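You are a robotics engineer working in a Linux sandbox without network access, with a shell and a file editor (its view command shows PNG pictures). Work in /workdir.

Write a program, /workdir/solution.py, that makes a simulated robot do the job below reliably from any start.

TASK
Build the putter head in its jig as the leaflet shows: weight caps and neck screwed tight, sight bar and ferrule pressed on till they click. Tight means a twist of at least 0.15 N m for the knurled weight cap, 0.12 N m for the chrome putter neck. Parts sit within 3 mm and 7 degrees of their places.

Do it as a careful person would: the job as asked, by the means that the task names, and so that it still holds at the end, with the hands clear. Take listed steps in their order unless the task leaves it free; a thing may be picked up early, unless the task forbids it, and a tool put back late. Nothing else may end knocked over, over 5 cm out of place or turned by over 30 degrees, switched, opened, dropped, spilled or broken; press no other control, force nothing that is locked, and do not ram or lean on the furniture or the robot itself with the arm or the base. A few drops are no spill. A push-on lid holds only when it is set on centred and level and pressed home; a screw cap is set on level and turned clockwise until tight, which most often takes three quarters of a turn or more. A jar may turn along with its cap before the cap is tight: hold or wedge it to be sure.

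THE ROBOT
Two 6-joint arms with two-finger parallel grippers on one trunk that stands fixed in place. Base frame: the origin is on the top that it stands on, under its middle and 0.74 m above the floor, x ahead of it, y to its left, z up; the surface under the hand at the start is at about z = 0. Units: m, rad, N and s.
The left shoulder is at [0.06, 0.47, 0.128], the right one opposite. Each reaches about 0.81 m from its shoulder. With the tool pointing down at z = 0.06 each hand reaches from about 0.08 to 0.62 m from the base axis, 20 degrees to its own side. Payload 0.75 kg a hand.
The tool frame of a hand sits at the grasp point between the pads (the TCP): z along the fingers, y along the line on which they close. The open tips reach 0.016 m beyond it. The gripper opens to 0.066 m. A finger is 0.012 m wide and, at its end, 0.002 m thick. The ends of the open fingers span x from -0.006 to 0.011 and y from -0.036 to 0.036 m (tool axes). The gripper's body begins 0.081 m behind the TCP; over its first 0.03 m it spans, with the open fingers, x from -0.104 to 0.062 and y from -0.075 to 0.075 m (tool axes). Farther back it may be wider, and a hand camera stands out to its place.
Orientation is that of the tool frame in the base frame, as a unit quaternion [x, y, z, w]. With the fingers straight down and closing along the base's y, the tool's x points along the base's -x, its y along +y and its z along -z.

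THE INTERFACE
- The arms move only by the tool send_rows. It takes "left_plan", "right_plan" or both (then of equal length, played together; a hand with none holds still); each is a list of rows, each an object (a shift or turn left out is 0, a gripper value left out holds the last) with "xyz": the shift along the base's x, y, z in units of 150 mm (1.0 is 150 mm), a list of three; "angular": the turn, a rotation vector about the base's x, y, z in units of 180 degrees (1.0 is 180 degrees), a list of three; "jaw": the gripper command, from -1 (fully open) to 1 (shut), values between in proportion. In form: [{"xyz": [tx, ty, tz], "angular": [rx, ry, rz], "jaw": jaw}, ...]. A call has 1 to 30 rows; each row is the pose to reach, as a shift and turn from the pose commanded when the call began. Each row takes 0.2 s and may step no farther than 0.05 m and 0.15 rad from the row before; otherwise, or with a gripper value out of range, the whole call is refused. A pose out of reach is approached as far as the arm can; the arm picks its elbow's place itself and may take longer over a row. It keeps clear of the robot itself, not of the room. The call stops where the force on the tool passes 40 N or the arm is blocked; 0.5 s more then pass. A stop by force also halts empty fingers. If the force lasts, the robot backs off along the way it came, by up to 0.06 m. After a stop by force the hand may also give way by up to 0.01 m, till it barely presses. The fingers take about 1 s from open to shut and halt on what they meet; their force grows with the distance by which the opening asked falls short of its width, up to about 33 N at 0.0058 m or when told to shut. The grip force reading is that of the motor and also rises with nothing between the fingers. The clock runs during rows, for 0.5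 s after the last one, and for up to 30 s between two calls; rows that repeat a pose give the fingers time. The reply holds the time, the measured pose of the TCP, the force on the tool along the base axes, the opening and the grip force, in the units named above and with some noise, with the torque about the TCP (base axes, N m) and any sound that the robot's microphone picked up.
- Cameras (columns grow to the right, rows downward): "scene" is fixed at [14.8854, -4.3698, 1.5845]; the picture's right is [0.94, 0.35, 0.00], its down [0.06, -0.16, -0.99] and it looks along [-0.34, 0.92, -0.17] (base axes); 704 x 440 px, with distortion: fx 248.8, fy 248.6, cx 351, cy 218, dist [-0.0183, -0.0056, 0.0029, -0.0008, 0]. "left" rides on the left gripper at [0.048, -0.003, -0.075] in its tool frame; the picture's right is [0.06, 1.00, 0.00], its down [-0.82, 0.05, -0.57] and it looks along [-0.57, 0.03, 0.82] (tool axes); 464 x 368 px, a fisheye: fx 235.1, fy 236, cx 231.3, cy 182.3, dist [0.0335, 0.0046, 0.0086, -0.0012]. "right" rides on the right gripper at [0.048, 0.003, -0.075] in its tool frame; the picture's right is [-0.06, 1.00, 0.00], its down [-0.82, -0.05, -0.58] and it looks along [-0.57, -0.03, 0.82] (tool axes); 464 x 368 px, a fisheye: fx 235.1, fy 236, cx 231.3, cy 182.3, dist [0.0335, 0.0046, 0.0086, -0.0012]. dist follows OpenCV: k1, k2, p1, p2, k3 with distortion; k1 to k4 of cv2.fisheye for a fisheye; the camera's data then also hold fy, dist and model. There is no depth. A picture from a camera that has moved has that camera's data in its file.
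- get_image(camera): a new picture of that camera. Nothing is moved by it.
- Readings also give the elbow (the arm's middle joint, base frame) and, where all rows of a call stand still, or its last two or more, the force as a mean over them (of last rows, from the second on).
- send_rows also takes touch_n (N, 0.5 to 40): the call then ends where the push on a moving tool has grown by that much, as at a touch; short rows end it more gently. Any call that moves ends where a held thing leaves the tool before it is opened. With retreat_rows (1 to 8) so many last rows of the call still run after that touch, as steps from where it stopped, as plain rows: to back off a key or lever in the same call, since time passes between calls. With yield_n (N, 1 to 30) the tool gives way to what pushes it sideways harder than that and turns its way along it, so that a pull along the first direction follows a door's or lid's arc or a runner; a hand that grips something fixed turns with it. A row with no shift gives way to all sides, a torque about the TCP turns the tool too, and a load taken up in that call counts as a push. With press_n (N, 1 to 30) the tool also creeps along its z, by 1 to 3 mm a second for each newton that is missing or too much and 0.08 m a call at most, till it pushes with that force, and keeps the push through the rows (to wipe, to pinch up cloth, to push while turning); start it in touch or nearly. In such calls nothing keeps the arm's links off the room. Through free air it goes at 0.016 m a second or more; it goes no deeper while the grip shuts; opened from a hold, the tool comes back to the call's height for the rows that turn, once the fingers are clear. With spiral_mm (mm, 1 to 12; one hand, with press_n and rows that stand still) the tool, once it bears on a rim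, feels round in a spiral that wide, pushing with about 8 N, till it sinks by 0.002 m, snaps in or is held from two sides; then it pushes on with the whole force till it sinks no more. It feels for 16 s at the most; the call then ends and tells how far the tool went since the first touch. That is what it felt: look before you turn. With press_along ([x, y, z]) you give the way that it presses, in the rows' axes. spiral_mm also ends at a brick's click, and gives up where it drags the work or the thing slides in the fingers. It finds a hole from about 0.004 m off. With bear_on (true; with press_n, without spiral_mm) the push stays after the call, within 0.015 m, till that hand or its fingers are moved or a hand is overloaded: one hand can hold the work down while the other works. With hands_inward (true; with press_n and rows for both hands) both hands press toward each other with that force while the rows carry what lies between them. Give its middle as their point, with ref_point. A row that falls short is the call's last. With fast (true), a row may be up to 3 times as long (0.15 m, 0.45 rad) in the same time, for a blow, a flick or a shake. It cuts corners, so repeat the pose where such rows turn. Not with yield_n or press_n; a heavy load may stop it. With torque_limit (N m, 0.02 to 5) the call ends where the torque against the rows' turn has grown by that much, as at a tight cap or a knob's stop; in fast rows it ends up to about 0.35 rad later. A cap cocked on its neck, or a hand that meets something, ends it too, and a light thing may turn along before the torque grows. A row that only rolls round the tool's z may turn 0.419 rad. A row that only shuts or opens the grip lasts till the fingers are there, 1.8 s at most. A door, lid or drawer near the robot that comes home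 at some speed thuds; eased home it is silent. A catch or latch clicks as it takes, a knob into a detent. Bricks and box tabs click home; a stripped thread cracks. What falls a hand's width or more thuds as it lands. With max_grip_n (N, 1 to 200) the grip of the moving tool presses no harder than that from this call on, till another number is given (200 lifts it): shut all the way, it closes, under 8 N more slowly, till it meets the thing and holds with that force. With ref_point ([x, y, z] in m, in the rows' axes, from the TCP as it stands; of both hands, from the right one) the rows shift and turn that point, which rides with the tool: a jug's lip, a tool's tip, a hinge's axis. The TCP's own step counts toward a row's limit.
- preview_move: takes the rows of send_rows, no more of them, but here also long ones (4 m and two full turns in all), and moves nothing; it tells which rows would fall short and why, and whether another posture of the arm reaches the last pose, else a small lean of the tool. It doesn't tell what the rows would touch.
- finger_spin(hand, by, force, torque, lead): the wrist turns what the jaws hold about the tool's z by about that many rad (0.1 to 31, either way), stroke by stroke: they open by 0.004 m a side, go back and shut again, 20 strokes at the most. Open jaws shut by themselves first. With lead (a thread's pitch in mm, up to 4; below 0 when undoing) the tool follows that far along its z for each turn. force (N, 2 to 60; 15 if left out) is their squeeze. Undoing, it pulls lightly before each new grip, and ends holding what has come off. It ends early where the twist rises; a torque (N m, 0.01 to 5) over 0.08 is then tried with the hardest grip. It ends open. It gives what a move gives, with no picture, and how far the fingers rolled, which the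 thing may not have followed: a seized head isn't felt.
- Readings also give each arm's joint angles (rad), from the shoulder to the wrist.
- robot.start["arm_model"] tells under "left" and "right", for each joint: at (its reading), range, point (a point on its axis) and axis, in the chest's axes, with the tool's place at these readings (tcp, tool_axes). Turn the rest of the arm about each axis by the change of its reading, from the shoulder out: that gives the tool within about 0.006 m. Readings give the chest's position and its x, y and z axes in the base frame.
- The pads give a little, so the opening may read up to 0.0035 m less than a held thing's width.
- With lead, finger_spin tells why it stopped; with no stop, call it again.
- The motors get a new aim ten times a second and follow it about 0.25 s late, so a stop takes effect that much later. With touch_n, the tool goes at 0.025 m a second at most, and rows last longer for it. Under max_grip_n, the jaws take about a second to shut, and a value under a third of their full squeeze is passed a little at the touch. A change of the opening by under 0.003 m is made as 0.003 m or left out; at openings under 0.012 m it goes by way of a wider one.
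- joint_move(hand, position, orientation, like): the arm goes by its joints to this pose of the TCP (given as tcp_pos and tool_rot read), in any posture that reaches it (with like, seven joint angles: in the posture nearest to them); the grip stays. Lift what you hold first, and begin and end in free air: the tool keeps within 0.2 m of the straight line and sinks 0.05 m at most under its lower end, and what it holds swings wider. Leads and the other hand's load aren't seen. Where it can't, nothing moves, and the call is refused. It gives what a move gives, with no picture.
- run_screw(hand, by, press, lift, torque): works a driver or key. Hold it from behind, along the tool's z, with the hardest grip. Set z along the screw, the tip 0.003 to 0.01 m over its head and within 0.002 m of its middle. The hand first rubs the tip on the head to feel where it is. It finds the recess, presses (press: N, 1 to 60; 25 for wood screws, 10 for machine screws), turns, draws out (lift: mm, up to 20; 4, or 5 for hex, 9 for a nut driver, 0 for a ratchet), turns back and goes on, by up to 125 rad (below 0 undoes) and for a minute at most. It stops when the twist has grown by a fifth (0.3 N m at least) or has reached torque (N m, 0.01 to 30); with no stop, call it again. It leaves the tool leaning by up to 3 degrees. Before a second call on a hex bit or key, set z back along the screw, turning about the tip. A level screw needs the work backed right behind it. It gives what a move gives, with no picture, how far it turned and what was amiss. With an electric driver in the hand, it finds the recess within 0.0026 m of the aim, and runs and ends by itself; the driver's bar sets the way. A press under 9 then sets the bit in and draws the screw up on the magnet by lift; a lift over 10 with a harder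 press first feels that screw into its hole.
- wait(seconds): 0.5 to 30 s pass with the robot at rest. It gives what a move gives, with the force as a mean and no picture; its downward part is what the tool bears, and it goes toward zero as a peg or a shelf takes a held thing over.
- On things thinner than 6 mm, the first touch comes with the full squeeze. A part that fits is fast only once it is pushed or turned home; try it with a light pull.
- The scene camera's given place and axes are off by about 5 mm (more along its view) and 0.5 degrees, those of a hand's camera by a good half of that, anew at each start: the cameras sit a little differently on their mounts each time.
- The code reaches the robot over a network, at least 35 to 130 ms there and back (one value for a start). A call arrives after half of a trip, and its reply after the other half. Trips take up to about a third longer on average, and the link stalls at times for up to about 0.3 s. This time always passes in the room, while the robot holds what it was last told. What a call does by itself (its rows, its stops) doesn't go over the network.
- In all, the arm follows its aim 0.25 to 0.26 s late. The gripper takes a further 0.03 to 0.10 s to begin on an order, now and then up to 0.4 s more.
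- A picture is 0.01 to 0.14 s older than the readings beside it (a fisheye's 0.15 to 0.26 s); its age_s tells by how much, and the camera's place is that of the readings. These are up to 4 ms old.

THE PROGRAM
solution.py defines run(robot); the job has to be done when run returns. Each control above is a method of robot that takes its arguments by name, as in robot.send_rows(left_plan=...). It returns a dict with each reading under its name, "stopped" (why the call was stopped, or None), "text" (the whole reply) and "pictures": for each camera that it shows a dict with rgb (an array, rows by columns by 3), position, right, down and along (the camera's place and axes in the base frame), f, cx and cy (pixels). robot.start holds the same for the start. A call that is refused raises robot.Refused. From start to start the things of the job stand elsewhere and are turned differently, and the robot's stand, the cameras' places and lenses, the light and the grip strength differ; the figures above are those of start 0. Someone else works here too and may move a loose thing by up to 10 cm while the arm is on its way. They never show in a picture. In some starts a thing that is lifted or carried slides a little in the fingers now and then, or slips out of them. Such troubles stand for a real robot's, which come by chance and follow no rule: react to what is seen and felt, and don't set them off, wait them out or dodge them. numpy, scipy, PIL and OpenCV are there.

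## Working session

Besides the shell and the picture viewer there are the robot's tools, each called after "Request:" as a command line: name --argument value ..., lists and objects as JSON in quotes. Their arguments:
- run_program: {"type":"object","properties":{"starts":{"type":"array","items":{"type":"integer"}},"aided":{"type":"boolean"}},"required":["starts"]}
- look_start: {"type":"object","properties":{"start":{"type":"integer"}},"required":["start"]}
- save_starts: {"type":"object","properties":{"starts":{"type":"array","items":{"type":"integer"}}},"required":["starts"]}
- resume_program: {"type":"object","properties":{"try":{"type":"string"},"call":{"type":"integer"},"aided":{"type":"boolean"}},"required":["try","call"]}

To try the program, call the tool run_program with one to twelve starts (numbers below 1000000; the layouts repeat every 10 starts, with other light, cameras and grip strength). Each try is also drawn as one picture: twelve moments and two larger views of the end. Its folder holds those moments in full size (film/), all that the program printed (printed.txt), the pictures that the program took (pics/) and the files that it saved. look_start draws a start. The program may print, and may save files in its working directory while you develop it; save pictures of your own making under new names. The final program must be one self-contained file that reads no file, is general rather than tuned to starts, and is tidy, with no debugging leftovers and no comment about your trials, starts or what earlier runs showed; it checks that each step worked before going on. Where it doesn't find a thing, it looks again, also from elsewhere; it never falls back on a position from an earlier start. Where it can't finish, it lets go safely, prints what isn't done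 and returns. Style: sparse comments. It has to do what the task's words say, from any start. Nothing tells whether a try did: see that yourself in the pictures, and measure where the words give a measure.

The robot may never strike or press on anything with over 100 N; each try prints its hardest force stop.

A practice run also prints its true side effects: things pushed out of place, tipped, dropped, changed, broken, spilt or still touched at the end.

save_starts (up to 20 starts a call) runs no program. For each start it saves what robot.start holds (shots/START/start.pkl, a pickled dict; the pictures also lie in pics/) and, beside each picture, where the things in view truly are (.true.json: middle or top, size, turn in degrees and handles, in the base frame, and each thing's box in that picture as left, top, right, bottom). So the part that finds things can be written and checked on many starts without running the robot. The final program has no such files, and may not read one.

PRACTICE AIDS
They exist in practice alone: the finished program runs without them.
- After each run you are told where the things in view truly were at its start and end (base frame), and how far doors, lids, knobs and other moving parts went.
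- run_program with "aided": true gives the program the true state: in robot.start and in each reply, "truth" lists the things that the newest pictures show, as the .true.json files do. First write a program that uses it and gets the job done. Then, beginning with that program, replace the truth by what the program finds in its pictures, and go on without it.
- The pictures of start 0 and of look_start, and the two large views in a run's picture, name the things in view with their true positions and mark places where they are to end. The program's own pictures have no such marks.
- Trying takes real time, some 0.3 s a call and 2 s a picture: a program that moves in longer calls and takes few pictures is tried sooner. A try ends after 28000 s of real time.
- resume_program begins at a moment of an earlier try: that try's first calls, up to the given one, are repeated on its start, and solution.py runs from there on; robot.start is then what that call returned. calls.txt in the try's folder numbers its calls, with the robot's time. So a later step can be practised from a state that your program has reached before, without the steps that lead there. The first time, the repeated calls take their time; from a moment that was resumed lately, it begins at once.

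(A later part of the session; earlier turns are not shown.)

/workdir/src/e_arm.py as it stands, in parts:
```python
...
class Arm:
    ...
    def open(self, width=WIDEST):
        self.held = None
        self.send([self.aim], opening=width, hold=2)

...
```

Request:
run_program --starts '[10,20,1,3,4,6,8,15,17,22,25,29]' --aided true

```text
start 10: the program ran to its end; ended at 1080 s after 669 calls; force stops 0; side effects: none; picture: runs/013_start10/film.png
truly, at the start (base frame, m): black putter frame middle [0.368, -0.303, 0.018], turned 102.0 degrees; orange face insert middle [0.379, -0.513, 0.02], turned 65.0 degrees; blue damper block middle [0.355, 0.103, 0.015], turned 65.0 degrees; brass weight ring middle [0.448, 0.02, 0.012], turned 65.0 degrees; red weight ring middle [0.5, 0.128, 0.012], turned 65.0 degrees; brass weight ring middle [0.474, 0.074, 0.012], turned 65.0 degrees; red weight ring middle [0.526, 0.182, 0.012], turned 65.0 degrees; white crown plate middle [0.301, -0.478, 0.02], turned 65.0 degrees; knurled weight cap middle [0.394, 0.045, 0.014], turned 65.0 degrees; knurled weight cap middle [0.42, 0.1, 0.014], turned 65.0 degrees; red sight bar middle [0.4, 0.198, 0.013], turned 155.0 degrees; chrome putter neck middle [0.446, 0.154, 0.039], turned 65.0 degrees; black ferrule middle [0.471, 0.208, 0.016], turned 65.0 degrees; leaflet middle [0.166, -0.152, 0.133], turned 92.0 degrees; wooden peg board middle [0.435, 0.126, 0.008], turned 65.0 degrees; wooden plate rest middle [0.31, -0.482, 0.008], turned 65.0 degrees
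truly, at the end (base frame, m): black putter frame middle [0.365, -0.12, 0.032], turned 89.0 degrees; orange face insert middle [0.41, -0.12, 0.029], turned 90.0 degrees; brass weight ring middle [0.332, -0.159, 0.022], turned 51.0 degrees; red weight ring middle [0.332, -0.159, 0.03], turned 89.0 degrees; brass weight ring middle [0.333, -0.081, 0.022], turned -21.0 degrees; red weight ring middle [0.334, -0.081, 0.03], turned 52.0 degrees; white crown plate middle [0.364, -0.12, 0.038], turned 90.0 degrees; knurled weight cap middle [0.333, -0.081, 0.04], turned 28.0 degrees; knurled weight cap middle [0.332, -0.159, 0.04], turned 27.0 degrees; red sight bar middle [0.354, -0.12, 0.045], turned 89.0 degrees; chrome putter neck middle [0.399, -0.075, 0.075], turned 30.0 degrees; black ferrule middle [0.472, 0.207, 0.016], turned 64.0 degrees; wooden plate rest middle [0.311, -0.482, 0.008], turned 66.0 degrees
Not finished: no arm reaches the neck from above. Not fitted: neck, ferrule.
frame:30 dampe:35 face :38 brass:32 brass:29 red r:27 red r:30 weigh:153 weigh:152 crown:47 sight:34 neck:FAILED calls 669 pics 90 cpu 47

start 20: the program ran to its end; ended at 1119 s after 726 calls; force stops 0; side effects: none; picture: runs/013_start20/film.png
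truly, at the start (base frame, m): black putter frame middle [0.368, -0.303, 0.018], turned 102.0 degrees; orange face insert middle [0.379, -0.513, 0.02], turned 65.0 degrees; blue damper block middle [0.355, 0.103, 0.015], turned 65.0 degrees; brass weight ring middle [0.448, 0.02, 0.012], turned 65.0 degrees; red weight ring middle [0.5, 0.128, 0.012], turned 65.0 degrees; brass weight ring middle [0.474, 0.074, 0.012], turned 65.0 degrees; red weight ring middle [0.526, 0.182, 0.012], turned 65.0 degrees; white crown plate middle [0.301, -0.478, 0.02], turned 65.0 degrees; knurled weight cap middle [0.394, 0.045, 0.014], turned 65.0 degrees; knurled weight cap middle [0.42, 0.1, 0.014], turned 65.0 degrees; red sight bar middle [0.4, 0.198, 0.013], turned 155.0 degrees; chrome putter neck middle [0.446, 0.154, 0.039], turned 65.0 degrees; black ferrule middle [0.471, 0.208, 0.016], turned 65.0 degrees; leaflet middle [0.166, -0.152, 0.133], turned 92.0 degrees; wooden peg board middle [0.435, 0.126, 0.008], turned 65.0 degrees; wooden plate rest middle [0.31, -0.482, 0.008], turned 65.0 degrees
truly, at the end (base frame, m): black putter frame middle [0.365, -0.12, 0.032], turned 90.0 degrees; orange face insert middle [0.41, -0.121, 0.029], turned 90.0 degrees; red weight ring middle [0.332, -0.159, 0.03], turned 81.0 degrees; brass weight ring middle [0.333, -0.081, 0.022], turned -22.0 degrees; red weight ring middle [0.333, -0.081, 0.03], turned 24.0 degrees; white crown plate middle [0.364, -0.119, 0.038], turned 89.0 degrees; knurled weight cap middle [0.333, -0.081, 0.04], turned 29.0 degrees; knurled weight cap middle [0.333, -0.159, 0.04], turned -13.0 degrees; red sight bar middle [0.354, -0.119, 0.045], turned 89.0 degrees; chrome putter neck middle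 [0.399, -0.075, 0.075], turned 29.0 degrees; black ferrule middle [0.473, 0.206, 0.016], turned 64.0 degrees; wooden plate rest middle [0.311, -0.482, 0.008], turned 65.0 degrees
Not finished: no arm reaches the neck from above. Not fitted: neck, ferrule.
frame:33 dampe:60 face :42 brass:39 brass:32 red r:26 red r:29 weigh:150 weigh:154 crown:41 sight:30 neck:FAILED calls 726 pics 92 cpu 50

start 1: the program ran to its end; ended at 1252 s after 826 calls; force stops 0; side effects: none; picture: runs/013_start1/film.png
truly, at the start (base frame, m): black putter frame middle [0.248, 0.048, 0.018], turned -89.0 degrees; orange face insert middle [0.171, 0.206, 0.02], turned -99.0 degrees; blue damper block middle [0.382, -0.369, 0.015], turned -97.0 degrees; brass weight ring middle [0.267, -0.318, 0.012], turned -97.0 degrees; red weight ring middle [0.252, -0.437, 0.012], turned -97.0 degrees; brass weight ring middle [0.26, -0.378, 0.012], turned -97.0 degrees; red weight ring middle [0.244, -0.497, 0.012], turned -97.0 degrees; white crown plate middle [0.255, 0.193, 0.02], turned -99.0 degrees; knurled weight cap middle [0.327, -0.326, 0.014], turned -97.0 degrees; knurled weight cap middle [0.319, -0.386, 0.014], turned -97.0 degrees; red sight bar middle [0.368, -0.473, 0.013], turned -7.0 degrees; chrome putter neck middle [0.312, -0.445, 0.039], turned -97.0 degrees; black ferrule middle [0.304, -0.505, 0.016], turned -97.0 degrees; wooden peg board middle [0.313, -0.415, 0.008], turned -97.0 degrees; leaflet middle [0.584, -0.231, 0.133], turned -89.0 degrees; wooden plate rest middle [0.245, 0.194, 0.008], turned -99.0 degrees
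truly, at the end (base frame, m): black putter frame middle [0.285, -0.13, 0.032], turned -90.0 degrees; orange face insert middle [0.239, -0.13, 0.029], turned -90.0 degrees; blue damper block middle [0.251, -0.13, 0.027], turned -90.0 degrees; brass weight ring middle [0.316, -0.091, 0.022], turned -51.0 degrees; red weight ring middle [0.317, -0.091, 0.03], turned -29.0 degrees; brass weight ring middle [0.318, -0.169, 0.022], turned -81.0 degrees; red weight ring middle [0.317, -0.169, 0.03], turned -60.0 degrees; white crown plate middle [0.287, -0.13, 0.038], turned -89.0 degrees; knurled weight cap middle [0.317, -0.169, 0.04], turned -60.0 degrees; knurled weight cap middle [0.317, -0.091, 0.04], turned -59.0 degrees; red sight bar middle [0.297, -0.13, 0.045], turned -90.0 degrees; chrome putter neck middle [0.251, -0.175, 0.071], turned -32.0 degrees; black ferrule middle [0.251, -0.175, 0.09], turned -30.0 degrees; wooden peg board middle [0.316, -0.414, 0.008], turned -97.0 degrees; wooden plate rest middle [0.245, 0.194, 0.008], turned -99.0 degrees; leaflet middle [0.584, -0.231, 0.133], turned -89.0 degrees
frame:36 dampe:31 face :76 brass:28 brass:27 red r:29 red r:27 weigh:136 weigh:126 crown:68 sight:38 neck:159 ferru:41 calls 826 pics 98 cpu 42

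start 3: the program ran to its end; ended at 1230 s after 776 calls; force stops 0; side effects: none; picture: runs/013_start3/film.png
truly, at the start (base frame, m): black putter frame middle [0.318, 0.06, 0.018], turned -94.0 degrees; orange face insert middle [0.104, 0.215, 0.02], turned -87.0 degrees; blue damper block middle [0.376, -0.306, 0.015], turned -90.0 degrees; brass weight ring middle [0.256, -0.271, 0.012], turned -90.0 degrees; red weight ring middle [0.257, -0.391, 0.012], turned -90.0 degrees; brass weight ring middle [0.257, -0.331, 0.012], turned -90.0 degrees; red weight ring middle [0.257, -0.451, 0.012], turned -90.0 degrees; white crown plate middle [0.189, 0.22, 0.02], turned -87.0 degrees; knurled weight cap middle [0.316, -0.271, 0.014], turned -90.0 degrees; knurled weight cap middle [0.317, -0.331, 0.014], turned -90.0 degrees; red sight bar middle [0.377, -0.411, 0.013], turned 0.0 degrees; chrome putter neck middle [0.317, -0.391, 0.039], turned -90.0 degrees; black ferrule middle [0.317, -0.451, 0.016], turned -90.0 degrees; wooden peg board middle [0.314, -0.361, 0.008], turned -90.0 degrees; leaflet middle [0.55, -0.131, 0.133], turned -96.0 degrees; wooden plate rest middle [0.179, 0.22, 0.008], turned -87.0 degrees
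truly, at the end (base frame, m): black putter frame middle [0.285, -0.13, 0.032], turned -90.0 degrees; orange face insert middle [0.24, -0.13, 0.029], turned -90.0 degrees; blue damper block middle [0.251, -0.129, 0.027], turned -90.0 degrees; red weight ring middle [0.318, -0.091, 0.03], turned -54.0 degrees; red weight ring middle [0.317, -0.17, 0.03], turned -60.0 degrees; white crown plate middle [0.287, -0.13, 0.038], turned -90.0 degrees; knurled weight cap middle [0.317, -0.169, 0.04], turned -62.0 degrees; knurled weight cap middle [0.317, -0.091, 0.04], turned -55.0 degrees; red sight bar middle [0.297, -0.13, 0.045], turned -90.0 degrees; chrome putter neck middle [0.251, -0.175, 0.071], turned -31.0 degrees; black ferrule middle [0.251, -0.175, 0.09], turned -30.0 degrees; wooden peg board middle [0.315, -0.361, 0.008], turned -90.0 degrees; wooden plate rest middle [0.179, 0.219, 0.008], turned -87.0 degrees
frame:29 dampe:31 face :36 brass:36 brass:23 red r:26 red r:25 weigh:133 weigh:155 crown:55 sight:31 neck:161 ferru:31 calls 776 pics 99 cpu 42

start 4: the program ran to its end; ended at 1182 s after 797 calls; force stops 0; side effects: none; picture: runs/013_start4/film.png
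truly, at the start (base frame, m): black putter frame middle [0.303, 0.06, 0.018], turned -89.0 degrees; orange face insert middle [0.122, 0.216, 0.02], turned -89.0 degrees; blue damper block middle [0.309, -0.32, 0.015], turned -88.0 degrees; brass weight ring middle [0.188, -0.289, 0.012], turned -88.0 degrees; red weight ring middle [0.192, -0.409, 0.012], turned -88.0 degrees; brass weight ring middle [0.19, -0.349, 0.012], turned -88.0 degrees; red weight ring middle [0.194, -0.469, 0.012], turned -88.0 degrees; white crown plate middle [0.207, 0.217, 0.02], turned -89.0 degrees; knurled weight cap middle [0.248, -0.287, 0.014], turned -88.0 degrees; knurled weight cap middle [0.25, -0.347, 0.014], turned -88.0 degrees; red sight bar middle [0.313, -0.425, 0.013], turned 2.0 degrees; chrome putter neck middle [0.252, -0.407, 0.039], turned -88.0 degrees; black ferrule middle [0.254, -0.467, 0.016], turned -88.0 degrees; leaflet middle [0.543, -0.048, 0.133], turned -86.0 degrees; wooden peg board middle [0.248, -0.377, 0.008], turned -88.0 degrees; wooden plate rest middle [0.197, 0.217, 0.008], turned -89.0 degrees
truly, at the end (base frame, m): black putter frame middle [0.285, -0.13, 0.032], turned -90.0 degrees; orange face insert middle [0.239, -0.131, 0.029], turned -90.0 degrees; blue damper block middle [0.25, -0.131, 0.027], turned -90.0 degrees; red weight ring middle [0.317, -0.092, 0.03], turned -53.0 degrees; brass weight ring middle [0.316, -0.17, 0.022], turned -89.0 degrees; red weight ring middle [0.317, -0.17, 0.03], turned -30.0 degrees; white crown plate middle [0.286, -0.13, 0.038], turned -90.0 degrees; knurled weight cap middle [0.317, -0.169, 0.04], turned -58.0 degrees; knurled weight cap middle [0.317, -0.091, 0.04], turned -56.0 degrees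; red sight bar middle [0.296, -0.13, 0.045], turned -90.0 degrees; chrome putter neck middle [0.251, -0.175, 0.071], turned -36.0 degrees; black ferrule middle [0.251, -0.175, 0.09], turned -31.0 degrees; wooden peg board middle [0.25, -0.375, 0.008], turned -88.0 degrees; wooden plate rest middle [0.199, 0.216, 0.008], turned -89.0 degrees
frame:29 dampe:34 face :42 brass:29 brass:26 red r:29 red r:30 weigh:137 weigh:146 crown:66 sight:36 neck:159 ferru:29 calls 797 pics 96 cpu 41

start 6: the program ran to its end; ended at 2015 s after 1501 calls; force stops 0; side effects: mallet sight is still touched; picture: runs/013_start6/film.png
truly, at the start (base frame, m): black putter frame middle [0.166, 0.026, 0.018], turned -75.0 degrees; orange face insert middle [0.138, 0.183, 0.02], turned -81.0 degrees; blue damper block middle [0.367, -0.302, 0.015], turned -84.0 degrees; brass weight ring middle [0.244, -0.28, 0.012], turned -84.0 degrees; red weight ring middle [0.256, -0.399, 0.012], turned -84.0 degrees; brass weight ring middle [0.25, -0.339, 0.012], turned -84.0 degrees; red weight ring middle [0.262, -0.459, 0.012], turned -84.0 degrees; white crown plate middle [0.222, 0.197, 0.02], turned -81.0 degrees; knurled weight cap middle [0.304, -0.274, 0.014], turned -84.0 degrees; knurled weight cap middle [0.31, -0.333, 0.014], turned -84.0 degrees; red sight bar middle [0.378, -0.407, 0.013], turned 6.0 degrees; chrome putter neck middle [0.316, -0.393, 0.039], turned -84.0 degrees; black ferrule middle [0.322, -0.453, 0.016], turned -84.0 degrees; wooden peg board middle [0.31, -0.363, 0.008], turned -84.0 degrees; leaflet middle [0.549, -0.235, 0.133], turned -95.0 degrees; wooden plate rest middle [0.212, 0.195, 0.008], turned -81.0 degrees
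truly, at the end (base frame, m): black putter frame middle [0.285, -0.13, 0.032], turned -90.0 degrees; orange face insert middle [0.239, -0.13, 0.029], turned -90.0 degrees; blue damper block middle [0.25, -0.13, 0.027], turned -90.0 degrees; brass weight ring middle [0.316, -0.091, 0.022], turned -83.0 degrees; red weight ring middle [0.317, -0.092, 0.03], turned -31.0 degrees; brass weight ring middle [0.317, -0.169, 0.022], turned -82.0 degrees; red weight ring middle [0.317, -0.169, 0.03], turned -61.0 degrees; white crown plate middle [0.286, -0.131, 0.038], turned -90.0 degrees; knurled weight cap middle [0.317, -0.169, 0.04], turned -53.0 degrees; knurled weight cap middle [0.317, -0.091, 0.04], turned -57.0 degrees; red sight bar middle [0.286, -0.132, 0.052], turned -91.0 degrees; chrome putter neck middle [0.317, -0.393, 0.039], turned -84.0 degrees; black ferrule middle [0.323, -0.453, 0.016], turned -84.0 degrees; wooden peg board middle [0.312, -0.363, 0.008], turned -84.0 degrees; leaflet middle [0.549, -0.235, 0.133], turned -95.0 degrees; wooden plate rest middle [0.213, 0.195, 0.008], turned -81.0 degrees
^^^^^^^^^
  File "solution.py", line 935, in follow
    if not self.send(aims, **options):
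           ~~~~~~~~~^^^^^^^^^^^^^^^^^
  File "solution.py", line 908, in send
    self.read(self.robot.send_rows(**{self.side + "_plan": rows}, **options))
              ~~~~~~~~~~~~~~~~~~~~^^^^^^^^^^^^^^^^^^^^^^^^^^^^^^^^^^^^^^^^^^
  File "solution.py", line 1876, in call
    raise Spent()
<run_path>.Spent

frame:24 dampe:26 face :44 brass:30 brass:25 red r:28 red r:26 weigh:134 weigh:180 crown:57 calls 1501 pics 140 cpu 66

start 8: the program ran to its end; ended at 1183 s after 763 calls; force stops 0; side effects: none; picture: runs/013_start8/film.png
truly, at the start (base frame, m): black putter frame middle [0.305, 0.06, 0.018], turned -85.0 degrees; orange face insert middle [0.137, 0.249, 0.02], turned -103.0 degrees; blue damper block middle [0.327, -0.313, 0.015], turned -73.0 degrees; brass weight ring middle [0.202, -0.315, 0.012], turned -73.0 degrees; red weight ring middle [0.237, -0.43, 0.012], turned -73.0 degrees; brass weight ring middle [0.22, -0.372, 0.012], turned -73.0 degrees; red weight ring middle [0.255, -0.487, 0.012], turned -73.0 degrees; white crown plate middle [0.22, 0.23, 0.02], turned -103.0 degrees; knurled weight cap middle [0.26, -0.297, 0.014], turned -73.0 degrees; knurled weight cap middle [0.277, -0.355, 0.014], turned -73.0 degrees; red sight bar middle [0.358, -0.414, 0.013], turned 17.0 degrees; chrome putter neck middle [0.295, -0.412, 0.039], turned -73.0 degrees; black ferrule middle [0.312, -0.47, 0.016], turned -73.0 degrees; wooden peg board middle [0.284, -0.384, 0.008], turned -73.0 degrees; wooden plate rest middle [0.21, 0.232, 0.008], turned -103.0 degrees; leaflet middle [0.548, -0.195, 0.133], turned -89.0 degrees
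truly, at the end (base frame, m): black putter frame middle [0.285, -0.13, 0.032], turned -90.0 degrees; orange face insert middle [0.239, -0.13, 0.029], turned -90.0 degrees; blue damper block middle [0.25, -0.13, 0.027], turned -91.0 degrees; red weight ring middle [0.316, -0.092, 0.03], turned -23.0 degrees; brass weight ring middle [0.317, -0.169, 0.022], turned -58.0 degrees; red weight ring middle [0.317, -0.17, 0.03], turned -31.0 degrees; white crown plate middle [0.285, -0.13, 0.038], turned -90.0 degrees; knurled weight cap middle [0.317, -0.17, 0.04], turned -64.0 degrees; knurled weight cap middle [0.317, -0.092, 0.04], turned -33.0 degrees; red sight bar middle [0.295, -0.13, 0.045], turned -90.0 degrees; chrome putter neck middle [0.251, -0.175, 0.071], turned -34.0 degrees; black ferrule middle [0.251, -0.175, 0.09], turned -3.0 degrees; wooden peg board middle [0.284, -0.385, 0.008], turned -73.0 degrees; wooden plate rest middle [0.209, 0.233, 0.008], turned -103.0 degrees; leaflet middle [0.548, -0.195, 0.133], turned -89.0 degrees
frame:34 dampe:30 face :33 brass:28 brass:30 red r:27 red r:27 weigh:126 weigh:134 crown:56 sight:29 neck:163 ferru:42 calls 763 pics 96 cpu 39

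start 15: the program ran to its end; ended at 1230 s after 827 calls; force stops 0; side effects: none; picture: runs/013_start15/film.png
truly, at the start (base frame, m): black putter frame middle [0.14, 0.005, 0.018], turned -122.0 degrees; orange face insert middle [0.285, 0.12, 0.02], turned -80.0 degrees; blue damper block middle [0.349, -0.32, 0.015], turned -91.0 degrees; brass weight ring middle [0.229, -0.283, 0.012], turned -91.0 degrees; red weight ring middle [0.228, -0.403, 0.012], turned -91.0 degrees; brass weight ring middle [0.228, -0.343, 0.012], turned -91.0 degrees; red weight ring middle [0.227, -0.463, 0.012], turned -91.0 degrees; white crown plate middle [0.369, 0.135, 0.02], turned -80.0 degrees; knurled weight cap middle [0.289, -0.284, 0.014], turned -91.0 degrees; knurled weight cap middle [0.288, -0.344, 0.014], turned -91.0 degrees; red sight bar middle [0.347, -0.425, 0.013], turned -1.0 degrees; chrome putter neck middle [0.288, -0.404, 0.039], turned -91.0 degrees; black ferrule middle [0.287, -0.464, 0.016], turned -91.0 degrees; wooden peg board middle [0.285, -0.374, 0.008], turned -91.0 degrees; leaflet middle [0.544, -0.203, 0.133], turned -103.0 degrees; wooden plate rest middle [0.359, 0.133, 0.008], turned -80.0 degrees
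truly, at the end (base frame, m): black putter frame middle [0.285, -0.13, 0.032], turned -90.0 degrees; orange face insert middle [0.239, -0.13, 0.029], turned -90.0 degrees; brass weight ring middle [0.316, -0.092, 0.022], turned -97.0 degrees; red weight ring middle [0.316, -0.092, 0.03], turned -54.0 degrees; brass weight ring middle [0.316, -0.169, 0.022], turned -81.0 degrees; red weight ring middle [0.316, -0.169, 0.03], turned -64.0 degrees; white crown plate middle [0.285, -0.131, 0.038], turned -90.0 degrees; knurled weight cap middle [0.317, -0.169, 0.04], turned -58.0 degrees; knurled weight cap middle [0.317, -0.091, 0.04], turned -61.0 degrees; red sight bar middle [0.295, -0.131, 0.045], turned -90.0 degrees; chrome putter neck middle [0.251, -0.175, 0.071], turned -36.0 degrees; black ferrule middle [0.251, -0.175, 0.09], turned -29.0 degrees; wooden peg board middle [0.287, -0.374, 0.008], turned -91.0 degrees; leaflet middle [0.544, -0.203, 0.133], turned -103.0 degrees
frame:26 dampe:31 face :31 brass:31 brass:25 red r:52 red r:27 weigh:142 weigh:143 crown:76 sight:34 neck:162 ferru:43 calls 827 pics 103 cpu 43

start 17: the program ran to its end; ended at 1275 s after 823 calls; force stops 0; side effects: none; picture: runs/013_start17/film.png
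truly, at the start (base frame, m): black putter frame middle [0.29, 0.063, 0.018], turned -89.0 degrees; orange face insert middle [0.147, 0.223, 0.02], turned -92.0 degrees; blue damper block middle [0.382, -0.306, 0.015], turned -76.0 degrees; brass weight ring middle [0.257, -0.3, 0.012], turned -76.0 degrees; red weight ring middle [0.285, -0.417, 0.012], turned -76.0 degrees; brass weight ring middle [0.271, -0.358, 0.012], turned -76.0 degrees; red weight ring middle [0.299, -0.475, 0.012], turned -76.0 degrees; white crown plate middle [0.232, 0.219, 0.02], turned -92.0 degrees; knurled weight cap middle [0.315, -0.286, 0.014], turned -76.0 degrees; knurled weight cap middle [0.329, -0.344, 0.014], turned -76.0 degrees; red sight bar middle [0.406, -0.408, 0.013], turned 14.0 degrees; chrome putter neck middle [0.343, -0.403, 0.039], turned -76.0 degrees; black ferrule middle [0.357, -0.461, 0.016], turned -76.0 degrees; wooden peg board middle [0.334, -0.374, 0.008], turned -76.0 degrees; wooden plate rest middle [0.222, 0.219, 0.008], turned -92.0 degrees; leaflet middle [0.565, -0.168, 0.133], turned -91.0 degrees
truly, at the end (base frame, m): black putter frame middle [0.285, -0.13, 0.032], turned -90.0 degrees; orange face insert middle [0.239, -0.13, 0.029], turned -90.0 degrees; blue damper block middle [0.25, -0.129, 0.027], turned -90.0 degrees; brass weight ring middle [0.317, -0.092, 0.022], turned -53.0 degrees; red weight ring middle [0.317, -0.092, 0.03], turned -32.0 degrees; brass weight ring middle [0.317, -0.169, 0.022], turned -82.0 degrees; red weight ring middle [0.317, -0.169, 0.03], turned -29.0 degrees; white crown plate middle [0.286, -0.13, 0.038], turned -91.0 degrees; knurled weight cap middle [0.317, -0.169, 0.04], turned -58.0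 degrees; knurled weight cap middle [0.317, -0.091, 0.04], turned -50.0 degrees; red sight bar middle [0.295, -0.13, 0.045], turned -91.0 degrees; chrome putter neck middle [0.251, -0.175, 0.071], turned -35.0 degrees; black ferrule middle [0.251, -0.175, 0.09], turned -30.0 degrees; wooden peg board middle [0.334, -0.374, 0.008], turned -77.0 degrees; wooden plate rest middle [0.221, 0.219, 0.008], turned -93.0 degrees
frame:24 dampe:26 face :41 brass:30 brass:29 red r:24 red r:26 weigh:132 weigh:194 crown:59 sight:35 neck:167 ferru:32 calls 823 pics 99 cpu 41

start 22: the program ran to its end; ended at 1243 s after 799 calls; force stops 0; side effects: none; picture: runs/013_start22/film.png
truly, at the start (base frame, m): black putter frame middle [0.178, 0.061, 0.018], turned -97.0 degrees; orange face insert middle [0.115, 0.194, 0.02], turned -63.0 degrees; blue damper block middle [0.334, -0.345, 0.015], turned -77.0 degrees; brass weight ring middle [0.209, -0.339, 0.012], turned -77.0 degrees; red weight ring middle [0.236, -0.455, 0.012], turned -77.0 degrees; brass weight ring middle [0.222, -0.397, 0.012], turned -77.0 degrees; red weight ring middle [0.25, -0.514, 0.012], turned -77.0 degrees; white crown plate middle [0.191, 0.232, 0.02], turned -63.0 degrees; knurled weight cap middle [0.267, -0.325, 0.014], turned -77.0 degrees; knurled weight cap middle [0.281, -0.383, 0.014], turned -77.0 degrees; red sight bar middle [0.357, -0.448, 0.013], turned 13.0 degrees; chrome putter neck middle [0.294, -0.442, 0.039], turned -77.0 degrees; black ferrule middle [0.308, -0.5, 0.016], turned -77.0 degrees; wooden peg board middle [0.285, -0.413, 0.008], turned -77.0 degrees; leaflet middle [0.519, -0.218, 0.133], turned -88.0 degrees; wooden plate rest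 middle [0.182, 0.228, 0.008], turned -63.0 degrees
truly, at the end (base frame, m): black putter frame middle [0.234, -0.131, 0.032], turned -90.0 degrees; orange face insert middle [0.189, -0.13, 0.029], turned -90.0 degrees; blue damper block middle [0.2, -0.131, 0.027], turned -90.0 degrees; brass weight ring middle [0.267, -0.091, 0.022], turned -51.0 degrees; red weight ring middle [0.267, -0.091, 0.03], turned -31.0 degrees; brass weight ring middle [0.266, -0.169, 0.022], turned -81.0 degrees; red weight ring middle [0.267, -0.17, 0.03], turned -38.0 degrees; white crown plate middle [0.236, -0.131, 0.038], turned -91.0 degrees; knurled weight cap middle [0.266, -0.17, 0.04], turned -47.0 degrees; knurled weight cap middle [0.266, -0.092, 0.04], turned -29.0 degrees; red sight bar middle [0.245, -0.131, 0.045], turned -90.0 degrees; chrome putter neck middle [0.2, -0.176, 0.071], turned -36.0 degrees; black ferrule middle [0.2, -0.176, 0.09], turned -6.0 degrees; wooden peg board middle [0.285, -0.413, 0.008], turned -77.0 degrees; leaflet middle [0.519, -0.218, 0.133], turned -88.0 degrees; wooden plate rest middle [0.182, 0.228, 0.008], turned -63.0 degrees
frame:27 dampe:31 face :36 brass:26 brass:29 red r:39 red r:36 weigh:149 weigh:133 crown:70 sight:29 neck:159 ferru:31 calls 799 pics 96 cpu 40

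start 25: the program ran to its end; ended at 1227 s after 825 calls; force stops 0; side effects: none; picture: runs/013_start25/film.png
truly, at the start (base frame, m): black putter frame middle [0.14, 0.005, 0.018], turned -122.0 degrees; orange face insert middle [0.285, 0.12, 0.02], turned -80.0 degrees; blue damper block middle [0.349, -0.32, 0.015], turned -91.0 degrees; brass weight ring middle [0.229, -0.283, 0.012], turned -91.0 degrees; red weight ring middle [0.228, -0.403, 0.012], turned -91.0 degrees; brass weight ring middle [0.228, -0.343, 0.012], turned -91.0 degrees; red weight ring middle [0.227, -0.463, 0.012], turned -91.0 degrees; white crown plate middle [0.369, 0.135, 0.02], turned -80.0 degrees; knurled weight cap middle [0.289, -0.284, 0.014], turned -91.0 degrees; knurled weight cap middle [0.288, -0.344, 0.014], turned -91.0 degrees; red sight bar middle [0.347, -0.425, 0.013], turned -1.0 degrees; chrome putter neck middle [0.288, -0.404, 0.039], turned -91.0 degrees; black ferrule middle [0.287, -0.464, 0.016], turned -91.0 degrees; wooden peg board middle [0.285, -0.374, 0.008], turned -91.0 degrees; leaflet middle [0.544, -0.203, 0.133], turned -103.0 degrees; wooden plate rest middle [0.359, 0.133, 0.008], turned -80.0 degrees
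truly, at the end (base frame, m): black putter frame middle [0.285, -0.13, 0.032], turned -91.0 degrees; orange face insert middle [0.239, -0.13, 0.029], turned -90.0 degrees; brass weight ring middle [0.318, -0.091, 0.022], turned -99.0 degrees; red weight ring middle [0.317, -0.091, 0.03], turned -71.0 degrees; brass weight ring middle [0.317, -0.169, 0.022], turned -82.0 degrees; red weight ring middle [0.317, -0.169, 0.03], turned -61.0 degrees; white crown plate middle [0.286, -0.13, 0.038], turned -91.0 degrees; knurled weight cap middle [0.317, -0.169, 0.04], turned -77.0 degrees; knurled weight cap middle [0.317, -0.091, 0.04], turned -53.0 degrees; red sight bar middle [0.296, -0.13, 0.045], turned -91.0 degrees; chrome putter neck middle [0.251, -0.175, 0.071], turned -35.0 degrees; black ferrule middle [0.251, -0.175, 0.09], turned -30.0 degrees; wooden peg board middle [0.289, -0.373, 0.008], turned -91.0 degrees; leaflet middle [0.544, -0.203, 0.133], turned -103.0 degrees
frame:29 dampe:33 face :51 brass:28 brass:27 red r:31 red r:26 weigh:159 weigh:151 crown:57 sight:32 neck:166 ferru:31 calls 825 pics 101 cpu 41

start 29: the program ran to its end; ended at 1221 s after 786 calls; force stops 0; side effects: none; picture: runs/013_start29/film.png
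truly, at the start (base frame, m): black putter frame middle [0.157, 0.023, 0.018], turned -73.0 degrees; orange face insert middle [0.329, 0.079, 0.02], turned -54.0 degrees; blue damper block middle [0.331, -0.345, 0.015], turned -95.0 degrees; brass weight ring middle [0.215, -0.299, 0.012], turned -95.0 degrees; red weight ring middle [0.204, -0.418, 0.012], turned -95.0 degrees; brass weight ring middle [0.21, -0.358, 0.012], turned -95.0 degrees; red weight ring middle [0.199, -0.478, 0.012], turned -95.0 degrees; white crown plate middle [0.397, 0.129, 0.02], turned -54.0 degrees; knurled weight cap middle [0.275, -0.304, 0.014], turned -95.0 degrees; knurled weight cap middle [0.269, -0.364, 0.014], turned -95.0 degrees; red sight bar middle [0.322, -0.449, 0.013], turned -5.0 degrees; chrome putter neck middle [0.264, -0.424, 0.039], turned -95.0 degrees; black ferrule middle [0.258, -0.483, 0.016], turned -95.0 degrees; wooden peg board middle [0.264, -0.394, 0.008], turned -95.0 degrees; leaflet middle [0.535, -0.234, 0.133], turned -97.0 degrees
truly, at the end (base frame, m): black putter frame middle [0.285, -0.13, 0.032], turned -90.0 degrees; orange face insert middle [0.239, -0.13, 0.029], turned -90.0 degrees; blue damper block middle [0.251, -0.129, 0.027], turned -90.0 degrees; brass weight ring middle [0.317, -0.091, 0.022], turned -99.0 degrees; red weight ring middle [0.317, -0.091, 0.03], turned -49.0 degrees; brass weight ring middle [0.316, -0.169, 0.022], turned -129.0 degrees; red weight ring middle [0.317, -0.169, 0.03], turned -30.0 degrees; white crown plate middle [0.286, -0.129, 0.038], turned -91.0 degrees; knurled weight cap middle [0.317, -0.169, 0.04], turned -108.0 degrees; knurled weight cap middle [0.317, -0.091, 0.04], turned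 -60.0 degrees; red sight bar middle [0.296, -0.13, 0.045], turned -91.0 degrees; chrome putter neck middle [0.251, -0.175, 0.071], turned -35.0 degrees; black ferrule middle [0.251, -0.175, 0.09], turned -31.0 degrees; wooden peg board middle [0.265, -0.393, 0.008], turned -95.0 degrees; leaflet middle [0.535, -0.234, 0.133], turned -97.0 degrees
frame:27 dampe:50 face :33 brass:26 brass:27 red r:29 red r:32 weigh:146 weigh:124 crown:34 sight:40 neck:182 ferru:32 calls 786 pics 93 cpu 38
```

```bash
cd /workdir; for s in 10 20 1 3 4 6 8 15 17 22 25 29; do echo "--- $s $(grep TIGHT runs/013_start$s/notes.txt | awk '{printf "%s/%s/%s ", $3,$4,$NF}')"; grep -E "TROUBLE|REPLY" runs/013_start$s/notes.txt | grep -v "heard: snap" | cut -c1-110 | awk '!s[substr($0,7)]++' | head -5; done; awk '/STEP 10 /,0' runs/013_start6/notes.txt | grep -E "PROBE|WIGGLE|push|hold |truth over|in hand|shut" | cut -c1-165 | head -26
```

```text
--- 10 0.28/0.12/0 0.28/0.12/0 
#637 TROUBLE neck Failed('no arm reaches the neck from above')
--- 20 0.27/0.11/0 0.33/0.11/0 
#694 TROUBLE neck Failed('no arm reaches the neck from above')
--- 1 0.25/0.13/0 0.26/0.13/0 0.27/0.12/0 
--- 3 0.24/0.12/0 0.28/0.12/0 0.27/0.11/0 
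#477 REPLY send_rows stopped in row 4 (right hand): the held thing left the tool; the commanded pose is now th
#477 TROUBLE weight cap Failed('the right arm was stopped')
--- 4 0.31/0.10/0 0.23/0.11/0 0.25/0.10/0 
--- 6 0.24/0.10/0 0.31/0.10/1 
#500 REPLY send_rows stopped in row 4 (right hand): the held thing left the tool; the commanded pose is now th
#500 TROUBLE weight cap Failed('the right arm was stopped')
#580 TROUBLE sight bar Lost("the sight bar isn't where it was")
#605 TROUBLE sight bar Lost("the fingers don't get round the sight bar")
#825 TROUBLE sight bar Failed("the sight bar doesn't go into its place")
--- 8 0.37/0.10/0 0.27/0.10/0 0.29/0.10/0 
--- 15 0.25/0.12/0 0.28/0.12/0 0.28/0.13/0 
#158 REPLY send_rows stopped in row 6 (right hand): the held thing left the tool; the commanded pose is now th
#158 TROUBLE red ring Lost('the red ring slipped out of the fingers')
#543 TROUBLE crown plate Lost("the fingers don't get round the crown plate")
--- 17 0.27/0.10/0 0.22/0.10/2 0.27/0.08/0 
#472 REPLY send_rows stopped in row 3 (right hand): the held thing left the tool; the commanded pose is now th
#472 TROUBLE weight cap Failed('the right arm was stopped')
--- 22 0.20/0.10/1 0.24/0.11/0 0.34/0.11/0 
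--- 25 0.30/0.12/0 0.26/0.12/1 0.25/0.13/0 
#359 REPLY send_rows stopped in row 4 (right hand): the held thing left the tool; the commanded pose is now th
#359 TROUBLE weight cap Failed('the right arm was stopped')
--- 29 0.35/0.12/0 0.26/0.11/0 0.34/0.10/1 
#618 shut 8.80 [ 0.5 -0.2  0.4]
#619  in hand vs plan [-0.14 -0.11 0.28 | 0.12 -0.07 -0.16]
#624 hold sight bar 0.55 [0.03 0.02 0.29 | -0.00 -1.62 0.10] 8.80
#624   truth over sight bar (301.8 -130.3 62.2 y-91.5 t1.6) true [ 284. -130.   67.] yaw -91.0 tilt 0, est-true [17.6 -0.3  0.3]
#626 hold sight bar 0.57 [0.02 0.01 -0.08 | -0.00 0.08 0.05] 8.80
#626   truth over sight bar (301.7 -129.9 50.8 y-91.4 t0.2) true [ 285. -130.   56.] yaw -91.0 tilt 1, est-true [16.7  0.1 -0.1]
#628 hold sight bar 0.52 [-0.01 -0.02 -0.02 | -0.00 -0.20 0.01] 8.80
#628   truth over sight bar (302.3 -130.3 45.6 y-91.4 t0.3) true [ 285. -130.   51.] yaw -91.0 tilt 1, est-true [17.3 -0.3 -0.3]
#630 PROBE sight bar [0.00 0.00 0.00 | 0.00 0.00 0.00] -> [0.08 0.21 -2.03 | -0.51 -0.00 -0.22] [-3.1 -5.1  5.7]
#631  push 8 0.25 [0.2 2.4 8.6] 8.80
#632  push 13 0.12 [ 0.4  0.8 11.3] 8.80
#633  push 19 -0.12 [-0.6  0.1 18.1] 8.80
#634  push 26 -1.18 [ 0.3  1.3 23. ] 8.80
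#638 PROBE sight bar [0.02 0.72 0.00 | 0.00 0.00 0.00] -> [-0.62 0.44 -3.21 | -0.94 0.34 -0.20] [-2.4 -3.6  3. ]
#639  push 8 -0.94 [1.4 1.2 8.9] 8.80
#640  push 13 -0.95 [-0.2  1.2 12.4] 8.80
#641  push 19 -1.52 [ 0.3 -0.7 17.8] 8.80
#642  push 26 -1.59 [-1.4 -0.5 24. ] 8.80
#645 hold sight bar 0.53 [0.01 -0.05 -0.60 | -0.01 0.42 0.07] 8.80
#645   truth over sight bar (301.8 -129.9 46.5 y-91.6 t1.0) true [ 284. -129.   53.] yaw -91.0 tilt 0, est-true [17.9 -0.8 -1.4]
#648 PROBE sight bar [-0.02 -0.72 0.00 | 0.00 0.00 0.00] -> [-0.55 -0.78 -3.04 | -0.55 0.33 -0.21] [-1.9 -1.3  3.3]
#649  push 8 -0.98 [1.  3.  6.7] 8.80
#650  push 13 -0.98 [-0.4  1.  10.2] 8.80
#651  push 19 -1.06 [-0.9 -1.5 16.8] 8.80
#652  push 26 -1.30 [ 1.9  2.4 23.1] 8.80
#660 PROBE sight bar [-0.61 0.38 0.00 | 0.00 0.00 0.00] -> [-0.57 0.28 -3.05 | -0.72 0.60 0.20] [-0.1 -0.1  5.2]
```

```bash
cd /workdir && awk '/STEP 10 /,0' runs/013_start6/notes.txt | grep -E "locate|find|TROUBLE|plan |steer|  spot" | cut -c1-175 | head -34; python3 - <<'E'
import pickle
print([(s['n'],s['tag']) for s in pickle.load(open('/workdir/runs/013_start6/log.pkl','rb'))['snaps'] if 575<s['n']<630])
E
```

```text
#577 plan sight bar right lean 0 cost 1.86 True (381.5 -405.3 29.1 y95.4 t0.0) (305.1 -130.2 61.2 y-1.1 t0.0)
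#580 locate sight bar 0.00 [0.00 -0.03 0.00 | 0.00 -0.00 -0.02]
#580   truth locate sight bar (381.7 -408.0 8.0 y5.4 t0.0) true [ 322. -340.   13.] yaw 5.0 tilt 0, est-true [ 59.7 -68.    0.1]
#580 TROUBLE sight bar Lost("the sight bar isn't where it was")
#585   spot sight bar (0, 0) (485.3 -444.7 0.0 y79.8 t0.0) 0.08 0.02
#585   spot sight bar (0, 0) (485.2 -444.7 0.0 y-100.3 t0.0) 0.08 0.02
#585   spot sight bar (0, 0) (499.0 -447.2 0.0 y79.7 t0.0) 0.07 0.02
#585   spot sight bar (0, 90) (321.0 -340.6 13.0 y3.6 t90.0) 0.74 0.45
#585   spot sight bar (0, 90) (330.4 -339.8 13.0 y-175.4 t90.0) 0.90 0.59
#585   spot sight bar (0, 90) (321.9 -354.4 13.0 y3.1 t90.0) 0.51 0.22
#585   spot sight bar (0, -90) (330.4 -339.9 13.0 y4.6 t90.0) 0.88 0.57
#585   spot sight bar (0, -90) (321.0 -340.5 13.0 y-176.6 t90.0) 0.73 0.44
#585   spot sight bar (0, -90) (331.5 -354.8 13.0 y4.4 t90.0) 0.53 0.22
#585   spot sight bar (0, 180) (325.4 -340.4 18.2 y4.6 t0.0) 0.90 0.59
#585   spot sight bar (0, 180) (325.4 -340.3 18.2 y-175.4 t0.0) 0.90 0.59
#585   spot sight bar (0, 180) (326.5 -353.9 18.2 y4.4 t0.0) 0.54 0.24
#585 find sight bar 0.59 (330.4 -339.8 13.0 y-175.4 t90.0) peg board
#585   truth find sight bar (330.4 -339.8 13.0 y-175.4 t90.0) true [ 322. -340.   13.] yaw 5.0 tilt 0, est-true [ 3.3 -0.2 -0. ]
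#585 plan sight bar right lean -42 cost 8.72 True (311.9 -341.3 25.8 y4.6 t48.0) (302.6 -117.4 58.5 y88.9 t42.0)
#588 locate sight bar 0.49 [0.11 0.27 -0.00 | 0.00 0.00 0.13]
#588   truth locate sight bar (330.6 -339.9 13.0 y-175.3 t90.0) true [ 322. -340.   13.] yaw 5.0 tilt 0, est-true [ 3.5 -0.3 -0. ]
#590 locate sight bar 0.34 [0.10 0.55 0.00 | 0.00 0.00 -0.33]
#590   truth locate sight bar (330.6 -339.9 13.0 y-175.3 t90.0) true [ 322. -340.   13.] yaw 5.0 tilt 0, est-true [ 3.5 -0.3 -0. ]
#590 TROUBLE sight bar Lost("the sight bar isn't where it was")
#595   spot sight bar (0, 0) (325.5 -340.5 8.0 y4.4 t0.0) 0.73 0.64
#595   spot sight bar (0, 0) (325.5 -340.5 8.0 y-175.6 t0.0) 0.73 0.63
#595   spot sight bar (0, 0) (324.5 -327.3 8.0 y4.4 t0.0) 0.47 0.30
#595   spot sight bar (0, 90) (327.4 -340.3 13.0 y4.4 t90.0) 0.60 0.19
#595   spot sight bar (0, 90) (337.2 -339.6 13.0 y-175.8 t90.0) 0.60 0.19
#595   spot sight bar (0, 90) (326.2 -325.4 13.0 y4.5 t90.0) 0.40 0.09
#595   spot sight bar (0, -90) (337.2 -339.6 13.0 y4.2 t90.0) 0.61 0.20
#595   spot sight bar (0, -90) (327.4 -340.4 13.0 y-175.6 t90.0) 0.59 0.19
#595   spot sight bar (0, -90) (326.3 -326.9 13.0 y-175.5 t90.0) 0.42 0.10
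#595   spot sight bar (0, 180) (332.3 -340.0 18.2 y4.5 t0.0) 0.60 0.19
[(577, 'free crown plate'), (580, 'locate sight bar'), (585, 'find sight bar'), (588, 'locate sight bar'), (590, 'locate sight bar'), (595, 'find sight bar'), (597, 'locate sight bar'), (599, 'locate sight bar'), (610, 'find sight bar'), (612, 'locate sight bar'), (614, 'locate sight bar'), (619, 'locate sight bar'), (624, 'over sight bar'), (626, 'over sight bar'), (628, 'over sight bar')]
```

```bash
cd /workdir; ls; wc -l src/*; ls runs | tail -30
```

```text
pics
runs
shots
solution.py
src
start0
tools
view
  236 src/a_geom.py
  105 src/b_models.py
  265 src/c_see.py
  138 src/d_find.py
  347 src/e_arm.py
  338 src/f_cell.py
  389 src/g_job.py
 1818 total
008_start6
009_start6
010_start3
010_start4
011_start1
011_start2
011_start3
011_start5
011_start7
011_start8
012_start1
012_start15
012_start17
012_start2
012_start3
012_start4
012_start6
012_start9
013_start1
013_start10
013_start15
013_start17
013_start20
013_start22
013_start25
013_start29
013_start3
013_start4
013_start6
013_start8
```

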